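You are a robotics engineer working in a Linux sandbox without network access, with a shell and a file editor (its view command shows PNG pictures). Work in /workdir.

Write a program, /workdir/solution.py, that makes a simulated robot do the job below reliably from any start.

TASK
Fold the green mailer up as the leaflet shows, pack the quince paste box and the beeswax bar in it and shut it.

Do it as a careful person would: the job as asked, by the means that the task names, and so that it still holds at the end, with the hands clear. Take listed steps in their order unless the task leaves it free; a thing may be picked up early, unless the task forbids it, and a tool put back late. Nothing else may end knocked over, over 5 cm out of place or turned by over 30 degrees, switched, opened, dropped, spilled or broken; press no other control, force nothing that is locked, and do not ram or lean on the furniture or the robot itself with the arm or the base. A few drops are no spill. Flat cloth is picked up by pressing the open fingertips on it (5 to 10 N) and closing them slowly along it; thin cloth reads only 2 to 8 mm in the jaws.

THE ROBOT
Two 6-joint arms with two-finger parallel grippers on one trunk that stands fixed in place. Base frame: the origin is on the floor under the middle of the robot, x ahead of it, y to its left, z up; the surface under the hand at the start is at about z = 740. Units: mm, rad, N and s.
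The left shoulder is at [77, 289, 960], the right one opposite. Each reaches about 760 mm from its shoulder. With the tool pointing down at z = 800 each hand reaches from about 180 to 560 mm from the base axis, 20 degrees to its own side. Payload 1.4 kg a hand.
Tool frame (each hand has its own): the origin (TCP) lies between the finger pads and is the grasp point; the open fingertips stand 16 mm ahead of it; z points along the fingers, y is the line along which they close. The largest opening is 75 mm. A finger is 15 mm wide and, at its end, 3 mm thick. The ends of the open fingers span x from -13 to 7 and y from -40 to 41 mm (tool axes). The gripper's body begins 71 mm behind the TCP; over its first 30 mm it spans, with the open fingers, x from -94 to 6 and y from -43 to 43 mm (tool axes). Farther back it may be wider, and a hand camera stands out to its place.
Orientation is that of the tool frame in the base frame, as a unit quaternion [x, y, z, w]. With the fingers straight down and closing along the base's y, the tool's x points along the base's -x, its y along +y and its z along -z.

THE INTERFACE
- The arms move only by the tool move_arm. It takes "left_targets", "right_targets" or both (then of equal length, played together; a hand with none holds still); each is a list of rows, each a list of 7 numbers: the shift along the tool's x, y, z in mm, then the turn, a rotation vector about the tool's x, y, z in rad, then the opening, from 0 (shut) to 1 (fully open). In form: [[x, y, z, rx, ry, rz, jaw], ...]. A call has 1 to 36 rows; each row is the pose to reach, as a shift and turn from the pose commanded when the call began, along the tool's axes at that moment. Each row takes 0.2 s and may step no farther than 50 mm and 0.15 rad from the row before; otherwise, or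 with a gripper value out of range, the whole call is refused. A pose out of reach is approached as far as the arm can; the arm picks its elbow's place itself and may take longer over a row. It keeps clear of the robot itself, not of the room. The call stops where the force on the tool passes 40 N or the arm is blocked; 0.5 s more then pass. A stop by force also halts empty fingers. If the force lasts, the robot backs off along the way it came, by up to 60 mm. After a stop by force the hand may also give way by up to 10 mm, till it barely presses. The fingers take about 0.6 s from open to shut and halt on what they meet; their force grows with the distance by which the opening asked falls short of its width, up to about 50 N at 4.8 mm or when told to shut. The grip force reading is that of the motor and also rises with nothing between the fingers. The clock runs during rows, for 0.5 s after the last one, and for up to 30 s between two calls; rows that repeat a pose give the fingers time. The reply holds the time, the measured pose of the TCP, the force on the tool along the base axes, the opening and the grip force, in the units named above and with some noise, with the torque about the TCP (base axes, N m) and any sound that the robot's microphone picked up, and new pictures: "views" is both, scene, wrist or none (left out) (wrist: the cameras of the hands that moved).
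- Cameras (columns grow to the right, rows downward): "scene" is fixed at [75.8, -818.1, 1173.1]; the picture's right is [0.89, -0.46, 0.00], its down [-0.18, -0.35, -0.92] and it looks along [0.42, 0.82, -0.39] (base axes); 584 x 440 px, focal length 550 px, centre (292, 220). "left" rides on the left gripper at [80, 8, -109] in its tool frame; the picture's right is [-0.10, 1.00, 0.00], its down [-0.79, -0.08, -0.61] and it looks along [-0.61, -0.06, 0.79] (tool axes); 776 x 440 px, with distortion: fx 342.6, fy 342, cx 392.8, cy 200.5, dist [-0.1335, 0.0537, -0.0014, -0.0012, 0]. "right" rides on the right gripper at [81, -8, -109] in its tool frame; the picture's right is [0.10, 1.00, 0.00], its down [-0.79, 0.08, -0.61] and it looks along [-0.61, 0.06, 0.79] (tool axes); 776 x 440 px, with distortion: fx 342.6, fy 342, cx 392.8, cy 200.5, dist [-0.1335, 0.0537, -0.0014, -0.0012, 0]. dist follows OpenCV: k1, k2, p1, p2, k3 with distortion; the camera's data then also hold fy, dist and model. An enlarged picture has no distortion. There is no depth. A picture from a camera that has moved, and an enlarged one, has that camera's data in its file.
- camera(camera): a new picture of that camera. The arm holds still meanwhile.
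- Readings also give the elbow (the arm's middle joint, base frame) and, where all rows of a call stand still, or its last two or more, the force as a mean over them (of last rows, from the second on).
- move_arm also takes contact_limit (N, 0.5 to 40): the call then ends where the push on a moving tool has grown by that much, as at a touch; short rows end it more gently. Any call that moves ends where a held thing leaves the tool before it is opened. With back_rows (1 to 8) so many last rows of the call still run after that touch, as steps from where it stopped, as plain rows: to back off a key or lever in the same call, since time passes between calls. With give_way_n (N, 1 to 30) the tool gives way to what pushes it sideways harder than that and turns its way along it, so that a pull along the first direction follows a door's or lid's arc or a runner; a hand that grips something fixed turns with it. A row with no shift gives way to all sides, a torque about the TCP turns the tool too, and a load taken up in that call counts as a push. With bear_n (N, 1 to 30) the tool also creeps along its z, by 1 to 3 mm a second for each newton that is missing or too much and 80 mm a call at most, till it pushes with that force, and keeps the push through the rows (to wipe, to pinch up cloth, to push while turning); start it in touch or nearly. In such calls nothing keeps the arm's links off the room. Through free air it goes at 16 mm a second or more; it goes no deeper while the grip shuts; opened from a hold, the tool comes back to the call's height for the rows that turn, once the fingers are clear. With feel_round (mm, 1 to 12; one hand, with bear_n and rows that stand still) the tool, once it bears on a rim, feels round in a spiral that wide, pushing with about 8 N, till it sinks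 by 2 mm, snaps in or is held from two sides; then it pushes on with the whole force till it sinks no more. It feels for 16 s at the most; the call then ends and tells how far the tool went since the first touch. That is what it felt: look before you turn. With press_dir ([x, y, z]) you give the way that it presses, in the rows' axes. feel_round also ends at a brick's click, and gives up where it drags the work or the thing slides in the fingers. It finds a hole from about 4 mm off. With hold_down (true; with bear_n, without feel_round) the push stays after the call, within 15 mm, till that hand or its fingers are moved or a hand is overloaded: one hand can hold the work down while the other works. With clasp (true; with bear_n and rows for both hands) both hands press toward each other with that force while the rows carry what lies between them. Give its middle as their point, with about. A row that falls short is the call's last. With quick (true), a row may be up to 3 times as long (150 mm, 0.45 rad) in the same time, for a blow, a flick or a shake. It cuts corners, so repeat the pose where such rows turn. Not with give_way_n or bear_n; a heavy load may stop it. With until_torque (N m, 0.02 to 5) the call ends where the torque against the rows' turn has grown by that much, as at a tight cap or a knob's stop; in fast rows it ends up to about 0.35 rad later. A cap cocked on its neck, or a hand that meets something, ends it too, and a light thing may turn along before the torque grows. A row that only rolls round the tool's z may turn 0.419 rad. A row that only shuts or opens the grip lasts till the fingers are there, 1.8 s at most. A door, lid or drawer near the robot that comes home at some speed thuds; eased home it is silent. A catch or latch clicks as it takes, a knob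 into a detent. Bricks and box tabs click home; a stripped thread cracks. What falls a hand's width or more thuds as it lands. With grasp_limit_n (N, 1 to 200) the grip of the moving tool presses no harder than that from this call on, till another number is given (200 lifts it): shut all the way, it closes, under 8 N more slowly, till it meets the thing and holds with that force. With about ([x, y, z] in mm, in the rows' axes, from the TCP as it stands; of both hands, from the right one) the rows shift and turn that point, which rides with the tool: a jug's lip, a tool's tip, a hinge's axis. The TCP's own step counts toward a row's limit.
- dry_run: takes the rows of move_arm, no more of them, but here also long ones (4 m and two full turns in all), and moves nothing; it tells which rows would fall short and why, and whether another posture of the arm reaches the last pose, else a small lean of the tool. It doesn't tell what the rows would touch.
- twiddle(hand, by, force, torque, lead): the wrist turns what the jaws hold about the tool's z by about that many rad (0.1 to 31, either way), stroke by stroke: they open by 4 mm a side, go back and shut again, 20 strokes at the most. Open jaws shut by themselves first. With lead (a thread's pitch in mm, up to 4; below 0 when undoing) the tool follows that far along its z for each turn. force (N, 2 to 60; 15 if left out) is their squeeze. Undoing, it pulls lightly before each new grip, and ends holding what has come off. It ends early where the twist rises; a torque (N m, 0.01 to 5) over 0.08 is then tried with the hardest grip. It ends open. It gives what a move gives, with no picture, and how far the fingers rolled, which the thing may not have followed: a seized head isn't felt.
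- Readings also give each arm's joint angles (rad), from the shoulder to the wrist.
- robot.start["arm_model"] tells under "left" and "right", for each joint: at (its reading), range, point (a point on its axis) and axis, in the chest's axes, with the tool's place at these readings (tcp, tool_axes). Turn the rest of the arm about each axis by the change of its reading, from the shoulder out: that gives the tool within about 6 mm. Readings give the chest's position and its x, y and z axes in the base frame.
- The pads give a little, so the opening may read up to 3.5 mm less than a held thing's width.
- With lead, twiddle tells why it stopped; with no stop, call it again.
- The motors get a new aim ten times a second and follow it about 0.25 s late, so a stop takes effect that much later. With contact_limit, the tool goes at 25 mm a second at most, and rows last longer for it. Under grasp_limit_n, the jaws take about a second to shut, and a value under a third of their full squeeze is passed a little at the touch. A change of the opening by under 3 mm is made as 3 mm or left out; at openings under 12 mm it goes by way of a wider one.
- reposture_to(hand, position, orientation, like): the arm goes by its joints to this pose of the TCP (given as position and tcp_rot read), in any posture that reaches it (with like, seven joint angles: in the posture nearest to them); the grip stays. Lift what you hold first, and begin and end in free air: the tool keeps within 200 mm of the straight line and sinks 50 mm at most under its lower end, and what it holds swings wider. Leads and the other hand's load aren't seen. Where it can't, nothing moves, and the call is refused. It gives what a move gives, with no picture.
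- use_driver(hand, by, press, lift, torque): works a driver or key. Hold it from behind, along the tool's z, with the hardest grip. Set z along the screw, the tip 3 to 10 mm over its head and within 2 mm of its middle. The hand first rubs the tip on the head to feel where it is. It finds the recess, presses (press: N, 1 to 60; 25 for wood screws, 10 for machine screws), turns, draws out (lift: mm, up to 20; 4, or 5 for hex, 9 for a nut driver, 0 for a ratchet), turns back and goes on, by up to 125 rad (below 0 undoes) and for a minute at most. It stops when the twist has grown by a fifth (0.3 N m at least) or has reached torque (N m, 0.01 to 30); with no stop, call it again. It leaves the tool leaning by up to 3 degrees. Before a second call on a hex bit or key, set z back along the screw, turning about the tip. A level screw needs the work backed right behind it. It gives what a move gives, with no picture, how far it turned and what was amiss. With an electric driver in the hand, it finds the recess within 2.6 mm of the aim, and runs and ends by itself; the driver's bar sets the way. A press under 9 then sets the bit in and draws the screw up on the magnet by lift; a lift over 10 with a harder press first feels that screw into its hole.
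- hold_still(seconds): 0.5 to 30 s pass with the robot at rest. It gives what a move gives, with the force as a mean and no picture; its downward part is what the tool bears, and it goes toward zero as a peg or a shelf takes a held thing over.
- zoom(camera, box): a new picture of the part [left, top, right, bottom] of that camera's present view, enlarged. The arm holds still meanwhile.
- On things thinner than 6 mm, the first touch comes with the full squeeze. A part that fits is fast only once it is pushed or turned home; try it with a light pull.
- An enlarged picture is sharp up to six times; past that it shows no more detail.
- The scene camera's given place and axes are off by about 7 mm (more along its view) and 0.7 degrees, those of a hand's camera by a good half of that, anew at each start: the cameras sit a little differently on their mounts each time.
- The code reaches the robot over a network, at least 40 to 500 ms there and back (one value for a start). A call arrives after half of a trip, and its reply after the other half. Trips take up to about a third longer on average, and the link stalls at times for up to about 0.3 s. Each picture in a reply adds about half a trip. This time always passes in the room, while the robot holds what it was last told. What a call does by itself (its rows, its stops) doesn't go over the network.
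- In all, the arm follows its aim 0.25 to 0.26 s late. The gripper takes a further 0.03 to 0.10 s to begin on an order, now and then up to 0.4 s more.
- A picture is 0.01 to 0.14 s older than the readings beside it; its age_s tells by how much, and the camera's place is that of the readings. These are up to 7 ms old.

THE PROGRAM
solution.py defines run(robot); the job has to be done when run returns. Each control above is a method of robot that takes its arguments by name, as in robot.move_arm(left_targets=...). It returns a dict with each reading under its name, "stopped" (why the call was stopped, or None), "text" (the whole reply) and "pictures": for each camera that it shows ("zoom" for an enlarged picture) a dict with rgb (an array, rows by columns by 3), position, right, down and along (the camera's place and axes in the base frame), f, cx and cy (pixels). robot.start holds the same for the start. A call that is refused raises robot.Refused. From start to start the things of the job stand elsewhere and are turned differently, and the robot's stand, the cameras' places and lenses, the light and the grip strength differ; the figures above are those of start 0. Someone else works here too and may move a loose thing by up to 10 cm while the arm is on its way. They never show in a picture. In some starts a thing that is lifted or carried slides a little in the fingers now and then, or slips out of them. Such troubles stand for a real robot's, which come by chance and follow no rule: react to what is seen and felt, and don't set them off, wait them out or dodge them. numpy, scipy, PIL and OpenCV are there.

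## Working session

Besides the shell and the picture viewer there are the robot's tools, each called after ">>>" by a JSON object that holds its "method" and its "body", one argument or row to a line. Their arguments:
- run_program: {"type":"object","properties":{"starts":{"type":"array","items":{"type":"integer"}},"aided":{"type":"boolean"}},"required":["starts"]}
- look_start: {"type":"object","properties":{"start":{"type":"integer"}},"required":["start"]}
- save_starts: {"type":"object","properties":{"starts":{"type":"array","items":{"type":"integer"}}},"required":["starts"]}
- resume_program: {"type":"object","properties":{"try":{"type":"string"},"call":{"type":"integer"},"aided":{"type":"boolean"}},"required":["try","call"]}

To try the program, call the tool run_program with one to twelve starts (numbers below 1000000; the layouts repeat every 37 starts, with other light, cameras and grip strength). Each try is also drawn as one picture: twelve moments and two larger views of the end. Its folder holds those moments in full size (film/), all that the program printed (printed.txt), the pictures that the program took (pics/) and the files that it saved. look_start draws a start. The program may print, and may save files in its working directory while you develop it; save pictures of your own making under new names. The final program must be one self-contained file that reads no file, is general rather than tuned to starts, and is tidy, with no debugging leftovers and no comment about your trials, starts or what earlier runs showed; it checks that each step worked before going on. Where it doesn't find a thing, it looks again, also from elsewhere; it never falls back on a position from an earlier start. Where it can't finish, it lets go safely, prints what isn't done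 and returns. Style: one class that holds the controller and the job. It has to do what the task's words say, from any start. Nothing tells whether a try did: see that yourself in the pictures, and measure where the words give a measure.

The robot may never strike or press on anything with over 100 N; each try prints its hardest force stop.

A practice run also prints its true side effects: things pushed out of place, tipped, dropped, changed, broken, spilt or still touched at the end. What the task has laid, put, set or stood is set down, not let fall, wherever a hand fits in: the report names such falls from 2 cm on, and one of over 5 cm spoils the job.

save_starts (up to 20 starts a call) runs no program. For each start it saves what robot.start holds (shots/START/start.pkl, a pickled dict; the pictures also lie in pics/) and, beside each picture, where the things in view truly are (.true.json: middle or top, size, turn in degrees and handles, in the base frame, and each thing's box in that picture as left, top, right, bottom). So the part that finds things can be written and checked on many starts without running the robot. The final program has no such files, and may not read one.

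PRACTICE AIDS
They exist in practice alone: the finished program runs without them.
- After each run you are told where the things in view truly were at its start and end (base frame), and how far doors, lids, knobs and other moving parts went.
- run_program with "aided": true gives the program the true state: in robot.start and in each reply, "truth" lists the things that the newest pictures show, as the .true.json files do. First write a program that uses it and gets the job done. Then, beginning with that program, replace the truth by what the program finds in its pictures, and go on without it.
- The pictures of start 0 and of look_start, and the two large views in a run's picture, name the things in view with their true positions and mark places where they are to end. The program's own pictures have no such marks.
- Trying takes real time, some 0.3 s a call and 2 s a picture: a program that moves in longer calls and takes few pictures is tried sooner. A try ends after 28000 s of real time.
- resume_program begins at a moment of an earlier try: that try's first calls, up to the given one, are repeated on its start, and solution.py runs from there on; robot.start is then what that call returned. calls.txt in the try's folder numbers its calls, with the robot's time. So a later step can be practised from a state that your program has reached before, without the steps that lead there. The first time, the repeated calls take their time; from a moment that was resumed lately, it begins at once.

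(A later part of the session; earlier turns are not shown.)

```bash
cd /workdir; ls runs | tail -12 | tr '\n' ' '; echo; for r in 058 059 060 061; do echo == $r; cut -c1-210 runs/${r}_start0/log.txt | grep -v '^$' | head -70; done 2>/dev/null | tail -130
```

```text
056_start0 057_start0 058_start0 059_start0 060_start0 061_start0 062_start0 062_start111 062_start37 062_start74 063_start2 064_start2 
== 058
# start t None box [450.0, 4.0, 741.0] -93.0 0 {'rlw': 104, 'tf': 50, 'rwt': 93, 'rbe': 90, 'row': 90, 'riw': 87, 'rfe': 90, 'l': 4, 'llw': 103, 'bw': 91, 'lwt': 92, 'fw': 90}
  iron right tip [89.  -5.  73.1] lag [ 2.  -0.  -2.6] F [ 1.7 -2.2  6.7] open 0.0
  iron right tip [85.7 -5.2 71.1] lag [ 5.3  0.2 -6. ] F [ 5.6 -2.1 15.2] open 0.0
# ridge t None box [451.0, 6.0, 741.0] -93.0 0 {'rlw': 103, 'tf': 50, 'rwt': 94, 'rbe': 90, 'row': 90, 'riw': 86, 'rfe': 90, 'l': 4, 'llw': 103, 'bw': 91, 'lwt': 92, 'fw': 90}
  !! 570.8 ["left hand out of reach, approached as far as the arm can: row 10 (row 10: the arm can't take that pose from this posture; short by 5.0 mm and 0.052 rad)"]
    at [10, 5, 198] err [1, -3, -2] lag [-1, 3, 2] F [1, 2, 1] holder [86, -6, 70] [9, -2, 20]
    at [9, -33, 170] err [1, 2, -1] lag [-2, 1, 3] F [2, 4, 2] holder [86, -7, 70] [8, -2, 20]
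    at [10, -60, 134] err [1, 1, 2] lag [-3, 0, 1] F [3, 5, 1] holder [86, -7, 70] [9, -1, 19]
# tuck t None box [451.0, 7.0, 741.0] -93.0 0 {'rlw': 103, 'tf': 64, 'rwt': 94, 'rbe': 90, 'row': 90, 'riw': 86, 'rfe': 90, 'l': 48, 'llw': 103, 'bw': 91, 'lwt': 92, 'fw': 90}
    at [7, -67, 107] err [-1, -6, 1] lag [-2, 7, 0] F [3, 3, 1] holder [86, -7, 70] [7, -1, 19]
# tuck t None box [451.0, 7.0, 741.0] -93.0 0 {'rlw': 103, 'tf': 69, 'rwt': 94, 'rbe': 90, 'row': 90, 'riw': 86, 'rfe': 90, 'l': 59, 'llw': 103, 'bw': 91, 'lwt': 92, 'fw': 90}
    at [7, -61, 97] err [-1, -8, -2] lag [-1, 15, 2] F [2, 1, 2] holder [86, -6, 70] [8, -2, 19]
# tuck t None box [451.0, 7.0, 741.0] -93.0 0 {'rlw': 103, 'tf': 85, 'rwt': 94, 'rbe': 90, 'row': 90, 'riw': 86, 'rfe': 90, 'l': 61, 'llw': 103, 'bw': 91, 'lwt': 92, 'fw': 90}
    at [7, -53, 94] err [-1, -7, -2] lag [0, 24, 4] F [0, -3, 4] holder [86, -6, 70] [7, -1, 20]
# tuck t None box [451.0, 7.0, 741.0] -93.0 0 {'rlw': 103, 'tf': 98, 'rwt': 94, 'rbe': 90, 'row': 90, 'riw': 86, 'rfe': 90, 'l': 62, 'llw': 103, 'bw': 90, 'lwt': 92, 'fw': 90}
    at [6, -51, 95] err [-2, -5, -1] lag [2, 27, 5] F [-1, -8, 2] holder [86, -6, 70] [5, 0, 19]
# tuck t None box [452.0, 7.0, 741.0] -94.0 0 {'rlw': 103, 'tf': 98, 'rwt': 94, 'rbe': 90, 'row': 90, 'riw': 86, 'rfe': 90, 'l': 62, 'llw': 103, 'bw': 90, 'lwt': 92, 'fw': 90}
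    at [7, -55, 82] err [-2, -6, -3] lag [3, 28, 7] F [0, -4, 8] holder [86, -6, 70] [7, -2, 20]
# tuck t None box [452.0, 7.0, 741.0] -94.0 0 {'rlw': 103, 'tf': 93, 'rwt': 94, 'rbe': 90, 'row': 90, 'riw': 86, 'rfe': 90, 'l': 69, 'llw': 103, 'bw': 90, 'lwt': 92, 'fw': 91}
    at [7, -58, 71] err [-1, -7, -3] lag [4, 29, 8] F [-1, -7, 9] holder [86, -6, 70] [6, 0, 20]
# tuck t None box [452.0, 7.0, 741.0] -94.0 0 {'rlw': 103, 'tf': 88, 'rwt': 94, 'rbe': 90, 'row': 90, 'riw': 86, 'rfe': 90, 'l': 75, 'llw': 103, 'bw': 90, 'lwt': 92, 'fw': 91, 'lfe': 90}
# entered t None box [452.0, 8.0, 741.0] -94.0 0 {'rlw': 103, 'tf': 66, 'rwt': 94, 'rbe': 90, 'row': 90, 'riw': 86, 'rfe': 90, 'l': 73, 'llw': 103, 'bw': 90, 'lwt': 92, 'fw': 91, 'lfe': 90}
# free t None box [453.0, 1.0, 741.0] -95.0 0 {'rlw': 103, 'tf': 63, 'rwt': 93, 'rbe': 90, 'row': 90, 'riw': 86, 'rfe': 90, 'l': 73, 'llw': 103, 'bw': 90, 'lwt': 92, 'fw': 91, 'lfe': 90}
  on lid left tip [ 12.3 -12.1  68.4] lag [-2.5 -0.6 -2.5] F [-1.3 -2.7  6.8] open 74.5
# down t None box [453.0, 1.0, 741.0] -95.0 0 {'rlw': 103, 'tf': 48, 'rwt': 93, 'rbe': 90, 'row': 90, 'riw': 86, 'rfe': 90, 'l': 87, 'llw': 103, 'bw': 90, 'lwt': 92, 'fw': 91, 'lfe': 90, 'liw': 87}
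  on lid left tip [18.2 -1.8 65.7] lag [ -8.4 -10.8  -6.5] F [-3.2 -6.2 18.1] open 74.5
# down t None box [463.0, -5.0, 741.0] -95.0 0 {'rlw': 103, 'tf': 52, 'rwt': 93, 'rbe': 90, 'row': 90, 'riw': 86, 'rfe': 90, 'l': 86, 'llw': 103, 'bw': 90, 'lwt': 92, 'fw': 91, 'lfe': 90, 'liw': 87}
# end t None box [471.0, -11.0, 741.0] -95.0 0 {'rlw': 103, 'tf': 52, 'rwt': 93, 'rbe': 90, 'row': 90, 'riw': 86, 'rfe': 90, 'l': 86, 'llw': 103, 'bw': 90, 'lwt': 92, 'fw': 91, 'lfe': 90, 'liw': 87, 'low': 90, 
# end t None box [471.0, -11.0, 741.0] -95.0 0 {'rlw': 103, 'tf': 52, 'rwt': 93, 'rbe': 90, 'row': 90, 'riw': 86, 'rfe': 90, 'l': 86, 'llw': 103, 'bw': 90, 'lwt': 92, 'fw': 91, 'lfe': 90, 'liw': 87, 'low': 90, 
== 059
# start t None box [450.0, 4.0, 741.0] -93.0 0 {'rlw': 104, 'tf': 50, 'rwt': 93, 'row': 90, 'riw': 87, 'l': 4, 'llw': 103, 'bw': 91, 'lwt': 92, 'fw': 90, 'liw': 87, 'lfe': 90}
  iron right tip [89.  -5.  73.1] lag [ 2.  -0.  -2.6] F [ 1.7 -2.2  6.7] open 0.0
  iron right tip [85.7 -5.2 71.2] lag [ 5.3  0.2 -6. ] F [ 5.8 -2.  15.2] open 0.0
# ridge t None box [451.0, 6.0, 741.0] -93.0 0 {'rlw': 103, 'tf': 50, 'rwt': 94, 'row': 90, 'riw': 86, 'l': 4, 'llw': 103, 'bw': 91, 'lwt': 92, 'fw': 90, 'liw': 87, 'lfe': 90}
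    at [8, 8, 197] err [-1, -1, -3] lag [1, -3, 3] F [3, 7, 3] holder [86, -6, 70] [8, -2, 19]
    at [8, -32, 173] err [0, 0, -1] lag [1, -3, 5] F [4, 7, 2] holder [86, -6, 70] [7, 0, 17]
    at [8, -54, 144] err [0, -1, 2] lag [1, -2, 3] F [2, 4, 2] holder [86, -6, 70] [9, -1, 19]
# tuck t None box [451.0, 7.0, 741.0] -93.0 0 {'rlw': 103, 'tf': 59, 'rwt': 94, 'row': 90, 'riw': 86, 'l': 45, 'llw': 103, 'bw': 91, 'lwt': 92, 'fw': 90, 'liw': 87, 'lfe': 90}
    at [8, -58, 127] err [-1, -6, 4] lag [2, 4, 0] F [0, 1, 3] holder [86, -6, 70] [7, -1, 19]
# tuck t None box [451.0, 7.0, 741.0] -93.0 0 {'rlw': 103, 'tf': 68, 'rwt': 94, 'row': 90, 'riw': 86, 'l': 51, 'llw': 103, 'bw': 91, 'lwt': 92, 'fw': 90, 'liw': 87, 'lfe': 90}
    at [7, -55, 114] err [-2, -10, -1] lag [4, 14, 1] F [-1, 0, 3] holder [86, -6, 70] [7, -1, 19]
# tuck t None box [451.0, 7.0, 741.0] -93.0 0 {'rlw': 103, 'tf': 83, 'rwt': 94, 'row': 90, 'riw': 86, 'l': 55, 'llw': 103, 'bw': 91, 'lwt': 92, 'fw': 90, 'liw': 87, 'lfe': 90}
    at [7, -47, 111] err [-2, -7, -1] lag [6, 23, 2] F [-3, -5, 5] holder [86, -6, 70] [7, -2, 20]
# tuck t None box [451.0, 7.0, 741.0] -93.0 0 {'rlw': 103, 'tf': 98, 'rwt': 94, 'row': 90, 'riw': 86, 'l': 54, 'llw': 103, 'bw': 90, 'lwt': 92, 'fw': 90, 'liw': 87, 'lfe': 90}
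    at [8, -40, 111] err [0, 1, -1] lag [7, 25, 3] F [-4, -9, 2] holder [86, -6, 70] [8, -2, 20]
# tuck t None box [451.0, 7.0, 741.0] -93.0 0 {'rlw': 103, 'tf': 112, 'rwt': 94, 'row': 90, 'riw': 86, 'l': 52, 'llw': 103, 'bw': 90, 'lwt': 92, 'fw': 90, 'liw': 87, 'lfe': 90}
    at [10, -42, 96] err [2, 3, -3] lag [6, 24, 7] F [2, 0, 2] holder [86, -6, 70] [7, -1, 19]
# tuck t None box [451.0, 7.0, 741.0] -93.0 0 {'rlw': 103, 'tf': 115, 'rwt': 94, 'row': 90, 'riw': 86, 'l': 58, 'llw': 103, 'bw': 90, 'lwt': 92, 'fw': 90, 'liw': 87, 'lfe': 90}
    at [11, -43, 87] err [2, 5, -1] lag [4, 22, 9] F [2, -1, 2] holder [86, -6, 70] [7, -1, 20]
# tuck t None box [451.0, 7.0, 741.0] -93.0 0 {'rlw': 103, 'tf': 115, 'rwt': 94, 'row': 90, 'riw': 86, 'l': 63, 'llw': 103, 'bw': 90, 'lwt': 92, 'fw': 90, 'liw': 87, 'lfe': 90}
    at [11, -44, 77] err [3, 6, 0] lag [1, 18, 10] F [2, -1, 1] holder [86, -6, 70] [7, -1, 20]
# tuck t None box [451.0, 8.0, 741.0] -93.0 0 {'rlw': 103, 'tf': 115, 'rwt': 94, 'row': 90, 'riw': 86, 'l': 67, 'llw': 103, 'bw': 90, 'lwt': 92, 'fw': 90, 'liw': 87, 'lfe': 90}
# entered t None box [452.0, 8.0, 741.0] -93.0 0 {'rlw': 103, 'tf': 101, 'rwt': 94, 'row': 90, 'riw': 86, 'l': 53, 'llw': 103, 'bw': 90, 'lwt': 92, 'fw': 90, 'liw': 87, 'lfe': 90}
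# free t None box [451.0, 6.0, 741.0] -93.0 0 {'rlw': 103, 'tf': 101, 'rwt': 94, 'row': 90, 'riw': 86, 'l': 53, 'llw': 103, 'bw': 90, 'lwt': 92, 'fw': 90, 'liw': 87, 'lfe': 90}
  on lid left tip [17.6 14.3 94.5] lag [-4.2 -9.5 -3.7] F [-2.5 -3.   7.6] open 75.1
# down t None box [452.0, 6.0, 741.0] -93.0 0 {'rlw': 103, 'tf': 105, 'rwt': 94, 'row': 90, 'riw': 86, 'l': 55, 'llw': 103, 'bw': 90, 'lwt': 92, 'fw': 90, 'liw': 87, 'lfe': 90}
  on lid left tip [21.2 20.6 76. ] lag [ -7.8 -15.8  -6.9] F [-2.7 -3.1 13.3] open 74.7
# down t None box [452.0, 6.0, 741.0] -93.0 0 {'rlw': 103, 'tf': 114, 'rwt': 94, 'row': 90, 'riw': 86, 'l': 70, 'llw': 103, 'bw': 90, 'lwt': 92, 'fw': 90, 'liw': 87, 'lfe': 90}
# end t None box [458.0, 3.0, 741.0] -93.0 0 {'rlw': 103, 'tf': 103, 'rwt': 93, 'row': 90, 'riw': 86, 'l': 70, 'llw': 103, 'bw': 90, 'lwt': 92, 'fw': 89, 'liw': 88, 'lfe': 90, 'low': 90, 'lbe': 90}
# end t None box [458.0, 3.0, 741.0] -93.0 0 {'rlw': 103, 'tf': 103, 'rwt': 93, 'row': 90, 'riw': 86, 'l': 70, 'llw': 103, 'bw': 90, 'lwt': 92, 'fw': 89, 'liw': 88, 'lfe': 90, 'low': 90, 'lbe': 90}
== 060
# start t None box [450.0, 4.0, 741.0] -93.0 0 {'rlw': 104, 'tf': 50, 'rwt': 93, 'row': 90, 'riw': 87, 'l': 4, 'llw': 103, 'bw': 91, 'lwt': 92, 'fw': 90, 'liw': 87, 'lfe': 90}
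  iron right tip [88.5 -5.1 73. ] lag [ 2.5  0.1 -2.5] F [ 1.4 -0.8  6.6] open 0.0
  iron right tip [85.6 -5.4 71.1] lag [ 5.4  0.4 -5.9] F [ 4.8 -2.1 14.9] open 0.0
# ridge t None box [451.0, 6.0, 741.0] -93.0 0 {'rlw': 103, 'tf': 50, 'rwt': 94, 'row': 90, 'riw': 86, 'l': 4, 'llw': 103, 'bw': 91, 'lwt': 92, 'fw': 90, 'liw': 87, 'lfe': 90}
    at [8, 8, 197] err [-1, 0, -3] lag [0, -3, 3] F [4, 7, 3] holder [86, -6, 70] [7, -1, 19]
    at [9, -31, 173] err [0, 0, -1] lag [0, -3, 5] F [3, 7, 2] holder [86, -6, 70] [6, -1, 19]
    at [9, -54, 145] err [0, -1, 3] lag [0, -2, 3] F [2, 6, 2] holder [86, -7, 70] [7, 0, 19]
# tuck t None box [451.0, 7.0, 741.0] -93.0 0 {'rlw': 103, 'tf': 58, 'rwt': 94, 'row': 90, 'riw': 86, 'l': 45, 'llw': 103, 'bw': 91, 'lwt': 92, 'fw': 90, 'liw': 87, 'lfe': 90}
    at [8, -59, 127] err [-1, -7, 3] lag [1, 4, 0] F [1, 2, 4] holder [86, -7, 70] [7, 0, 20]
# tuck t None box [451.0, 7.0, 741.0] -93.0 0 {'rlw': 103, 'tf': 67, 'rwt': 94, 'row': 90, 'riw': 86, 'l': 52, 'llw': 103, 'bw': 91, 'lwt': 92, 'fw': 90, 'liw': 87, 'lfe': 90}
    at [7, -55, 114] err [-2, -10, -1] lag [3, 14, 1] F [1, -1, 2] holder [86, -7, 70] [6, 0, 18]
# tuck t None box [451.0, 7.0, 741.0] -93.0 0 {'rlw': 103, 'tf': 82, 'rwt': 94, 'row': 90, 'riw': 86, 'l': 55, 'llw': 103, 'bw': 91, 'lwt': 92, 'fw': 90, 'liw': 87, 'lfe': 90}
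    at [7, -49, 111] err [-2, -7, -1] lag [5, 23, 2] F [-4, -8, 3] holder [86, -6, 70] [6, -3, 19]
# tuck t None box [451.0, 7.0, 741.0] -93.0 0 {'rlw': 103, 'tf': 95, 'rwt': 94, 'row': 90, 'riw': 86, 'l': 54, 'llw': 103, 'bw': 91, 'lwt': 92, 'fw': 90, 'liw': 87, 'lfe': 90}
    at [7, -41, 112] err [-1, 0, 0] lag [6, 25, 3] F [-5, -11, 2] holder [86, -7, 70] [8, -1, 21]
# tuck t None box [451.0, 7.0, 741.0] -93.0 0 {'rlw': 103, 'tf': 108, 'rwt': 94, 'row': 90, 'riw': 86, 'l': 53, 'llw': 103, 'bw': 90, 'lwt': 92, 'fw': 90, 'liw': 87, 'lfe': 90}
    at [10, -43, 98] err [1, 6, -3] lag [6, 22, 6] F [2, 1, 2] holder [86, -7, 70] [7, -1, 19]
# tuck t None box [451.0, 7.0, 741.0] -93.0 0 {'rlw': 103, 'tf': 114, 'rwt': 94, 'row': 90, 'riw': 86, 'l': 58, 'llw': 103, 'bw': 90, 'lwt': 92, 'fw': 90, 'liw': 87, 'lfe': 90}
    at [12, -44, 90] err [4, 9, 2] lag [2, 15, 5] F [2, 1, 2] holder [86, -7, 70] [7, 0, 18]
# tuck t None box [451.0, 7.0, 741.0] -93.0 0 {'rlw': 103, 'tf': 114, 'rwt': 94, 'row': 90, 'riw': 86, 'l': 58, 'llw': 103, 'bw': 90, 'lwt': 92, 'fw': 90, 'liw': 87, 'lfe': 90}
    at [12, 4, 103] err [4, 8, 4] lag [-3, 1, 1] F [2, 2, 1] holder [86, -7, 70] [6, -1, 20]
# entered t None box [451.0, 7.0, 741.0] -93.0 0 {'rlw': 103, 'tf': 108, 'rwt': 94, 'row': 90, 'riw': 86, 'l': 57, 'llw': 103, 'bw': 90, 'lwt': 92, 'fw': 90, 'liw': 87, 'lfe': 90}
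    at [10, -10, 103] err [2, 7, 4] lag [-5, -7, -3] F [-1, -3, 1] holder [86, -7, 70] [7, -3, 19]
# entered t None box [451.0, 7.0, 741.0] -93.0 0 {'rlw': 103, 'tf': 80, 'rwt': 94, 'row': 90, 'riw': 86, 'l': 62, 'llw': 103, 'bw': 91, 'lwt': 92, 'fw': 90, 'liw': 87, 'lfe': 90}
    at [7, -23, 100] err [-1, 4, 0] lag [-5, -12, -3] F [2, 4, 0] holder [86, -7, 70] [6, -2, 19]
# entered t None box [451.0, 7.0, 741.0] -93.0 0 {'rlw': 103, 'tf': 62, 'rwt': 94, 'row': 90, 'riw': 86, 'l': 67, 'llw': 103, 'bw': 91, 'lwt': 92, 'fw': 90, 'liw': 87, 'lfe': 90}
# free t None box [450.0, 2.0, 741.0] -93.0 0 {'rlw': 103, 'tf': 61, 'rwt': 93, 'row': 90, 'riw': 86, 'l': 67, 'llw': 103, 'bw': 91, 'lwt': 92, 'fw': 90, 'liw': 87, 'lfe': 90, 'low': 90}
  on lid left tip [  6.2 -29.1  79.2] lag [-3.4 -5.6 -2.6] F [0.5 0.1 2.8] open 54.4
# down t None box [450.0, 2.0, 741.0] -93.0 0 {'rlw': 103, 'tf': 61, 'rwt': 93, 'row': 90, 'riw': 86, 'l': 81, 'llw': 103, 'bw': 91, 'lwt': 92, 'fw': 90, 'liw': 87, 'lfe': 90, 'low': 90}
  on lid left tip [  6.8 -29.9  67.9] lag [-4.  -4.8 -4.4] F [-2.9 -5.  18. ] open 56.9
# down t None box [451.0, 2.0, 741.0] -93.0 0 {'rlw': 103, 'tf': 41, 'rwt': 93, 'row': 90, 'riw': 86, 'l': 87, 'llw': 103, 'bw': 91, 'lwt': 92, 'fw': 91, 'liw': 87, 'lfe': 90, 'low': 90}
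# end t None box [451.0, 2.0, 741.0] -93.0 0 {'rlw': 103, 'tf': 49, 'rwt': 93, 'row': 90, 'riw': 86, 'l': 55, 'llw': 103, 'bw': 91, 'lwt': 92, 'fw': 91, 'liw': 87, 'lfe': 90, 'low': 90, 'lbe': 90}
# end t None box [451.0, 2.0, 741.0] -93.0 0 {'rlw': 103, 'tf': 49, 'rwt': 93, 'row': 90, 'riw': 86, 'l': 55, 'llw': 103, 'bw': 91, 'lwt': 92, 'fw': 91, 'liw': 87, 'lfe': 90, 'low': 90, 'lbe': 90}
== 061
# start t None box [450.0, 4.0, 741.0] -93.0 0 {'rlw': 104, 'tf': 50, 'rwt': 93, 'row': 90, 'riw': 87, 'l': 4, 'llw': 103, 'bw': 91, 'lwt': 92, 'fw': 90, 'liw': 87, 'lfe': 90}
  iron right tip [88.6 -4.4 73. ] lag [ 2.4 -0.6 -2.6] F [ 1.1 -1.6  6.6] open 0.0
  iron right tip [85.4 -5.  71.1] lag [ 5.6 -0.  -6. ] F [ 5.4 -2.1 15.1] open 0.0
# ridge t None box [451.0, 6.0, 741.0] -93.0 0 {'rlw': 103, 'tf': 50, 'rwt': 94, 'row': 90, 'riw': 86, 'l': 4, 'llw': 103, 'bw': 91, 'lwt': 92, 'fw': 90, 'liw': 87, 'lfe': 90}
    at [8, 8, 197] err [-1, 0, -3] lag [1, -3, 4] F [4, 7, 3] holder [86, -6, 70] [7, -1, 19]
    at [9, -32, 173] err [1, -1, -1] lag [0, -3, 5] F [4, 7, 2] holder [86, -6, 70] [7, -1, 20]
    at [10, -54, 145] err [1, -1, 3] lag [0, -2, 3] F [1, 4, 2] holder [86, -6, 70] [6, 0, 19]
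# tuck t None box [451.0, 7.0, 741.0] -93.0 0 {'rlw': 103, 'tf': 59, 'rwt': 94, 'row': 90, 'riw': 86, 'l': 44, 'llw': 103, 'bw': 91, 'lwt': 92, 'fw': 90, 'liw': 87, 'lfe': 90}
    at [8, -58, 127] err [-1, -6, 4] lag [0, 4, -1] F [0, 1, 3] holder [86, -6, 70] [7, -1, 19]
# tuck t None box [451.0, 7.0, 741.0] -93.0 0 {'rlw': 103, 'tf': 68, 'rwt': 94, 'row': 90, 'riw': 86, 'l': 51, 'llw': 103, 'bw': 91, 'lwt': 92, 'fw': 90, 'liw': 87, 'lfe': 90}
    at [8, -55, 114] err [-1, -10, -1] lag [1, 14, 0] F [-1, -1, 4] holder [86, -6, 70] [6, -1, 19]
# tuck t None box [451.0, 7.0, 741.0] -93.0 0 {'rlw': 103, 'tf': 82, 'rwt': 94, 'row': 90, 'riw': 86, 'l': 54, 'llw': 103, 'bw': 91, 'lwt': 92, 'fw': 90, 'liw': 87, 'lfe': 90}
    at [7, -48, 110] err [-1, -7, -2] lag [3, 22, 2] F [-3, -7, 3] holder [86, -6, 70] [7, -2, 20]
# tuck t None box [451.0, 7.0, 741.0] -93.0 0 {'rlw': 103, 'tf': 97, 'rwt': 94, 'row': 90, 'riw': 86, 'l': 55, 'llw': 103, 'bw': 90, 'lwt': 92, 'fw': 90, 'liw': 87, 'lfe': 90}
    at [8, -41, 112] err [-1, 0, 0] lag [4, 24, 3] F [-5, -11, 2] holder [86, -6, 70] [8, -2, 20]
# tuck t None box [451.0, 7.0, 741.0] -93.0 0 {'rlw': 103, 'tf': 108, 'rwt': 94, 'row': 90, 'riw': 86, 'l': 52, 'llw': 103, 'bw': 90, 'lwt': 92, 'fw': 90, 'liw': 87, 'lfe': 90}
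    at [8, -49, 91] err [0, -1, -4] lag [3, 15, 6] F [-1, -4, 1] holder [86, -6, 70] [7, -1, 20]
# entered t None box [451.0, 7.0, 741.0] -93.0 0 {'rlw': 103, 'tf': 107, 'rwt': 94, 'row': 90, 'riw': 86, 'l': 63, 'llw': 103, 'bw': 90, 'lwt': 92, 'fw': 90, 'liw': 87, 'lfe': 90}
    at [9, -50, 83] err [0, 0, 1] lag [2, 15, 5] F [2, 1, 2] holder [86, -6, 70] [6, 0, 19]
# entered t None box [451.0, 7.0, 741.0] -93.0 0 {'rlw': 103, 'tf': 106, 'rwt': 94, 'row': 90, 'riw': 86, 'l': 67, 'llw': 103, 'bw': 90, 'lwt': 92, 'fw': 90, 'liw': 87, 'lfe': 90}
    at [9, -51, 74] err [1, 1, 2] lag [2, 14, 2] F [0, -2, 5] holder [86, -6, 70] [7, -1, 20]
# entered t None box [451.0, 7.0, 741.0] -93.0 0 {'rlw': 103, 'tf': 106, 'rwt': 94, 'row': 90, 'riw': 86, 'l': 72, 'llw': 103, 'bw': 90, 'lwt': 92, 'fw': 90, 'liw': 87, 'lfe': 90}
    at [11, -1, 90] err [2, 7, 3] lag [-2, -3, -1] F [-2, -5, 2] holder [86, -6, 70] [7, -1, 19]
# entered t None box [451.0, 7.0, 741.0] -93.0 0 {'rlw': 103, 'tf': 103, 'rwt': 94, 'row': 90, 'riw': 86, 'l': 69, 'llw': 103, 'bw': 90, 'lwt': 92, 'fw': 90, 'liw': 87, 'lfe': 90}
    at [11, -14, 92] err [2, 14, 3] lag [-4, -17, -4] F [0, 1, 2] holder [86, -6, 70] [7, 0, 19]
# entered t None box [451.0, 7.0, 741.0] -93.0 0 {'rlw': 103, 'tf': 103, 'rwt': 94, 'row': 90, 'riw': 86, 'l': 70, 'llw': 103, 'bw': 90, 'lwt': 92, 'fw': 90, 'liw': 87, 'lfe': 90}
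# free t None box [448.0, 3.0, 741.0] -93.0 0 {'rlw': 103, 'tf': 103, 'rwt': 94, 'row': 90, 'riw': 86, 'l': 70, 'llw': 103, 'bw': 91, 'lwt': 92, 'fw': 89, 'liw': 87, 'lfe': 90}
  on lid left tip [ 10.6 -23.2  72.4] lag [-4.1 -8.2 -2.8] F [0.2 0.5 2.9] open 54.4
# down t None box [448.0, 3.0, 741.0] -93.0 0 {'rlw': 103, 'tf': 94, 'rwt': 94, 'row': 90, 'riw': 86, 'l': 86, 'llw': 103, 'bw': 91, 'lwt': 92, 'fw': 89, 'liw': 87, 'lfe': 90}
  on lid left tip [ 10.6 -23.4  62.6] lag [-4.  -8.  -4.8] F [-1.9 -2.8 16.5] open 54.0
# down t None box [448.0, 3.0, 741.0] -93.0 0 {'rlw': 103, 'tf': 88, 'rwt': 94, 'row': 90, 'riw': 86, 'l': 92, 'llw': 103, 'bw': 91, 'lwt': 92, 'fw': 89, 'liw': 87, 'lfe': 90}
# end t None box [448.0, 3.0, 741.0] -93.0 0 {'rlw': 103, 'tf': 88, 'rwt': 94, 'row': 90, 'riw': 86, 'l': 92, 'llw': 103, 'bw': 91, 'lwt': 92, 'fw': 89, 'liw': 87, 'lfe': 90, 'low': 90, 'lbe': 90}
# end t None box [448.0, 3.0, 741.0] -93.0 0 {'rlw': 103, 'tf': 88, 'rwt': 94, 'row': 90, 'riw': 86, 'l': 92, 'llw': 103, 'bw': 91, 'lwt': 92, 'fw': 89, 'liw': 87, 'lfe': 90, 'low': 90, 'lbe': 90}
```

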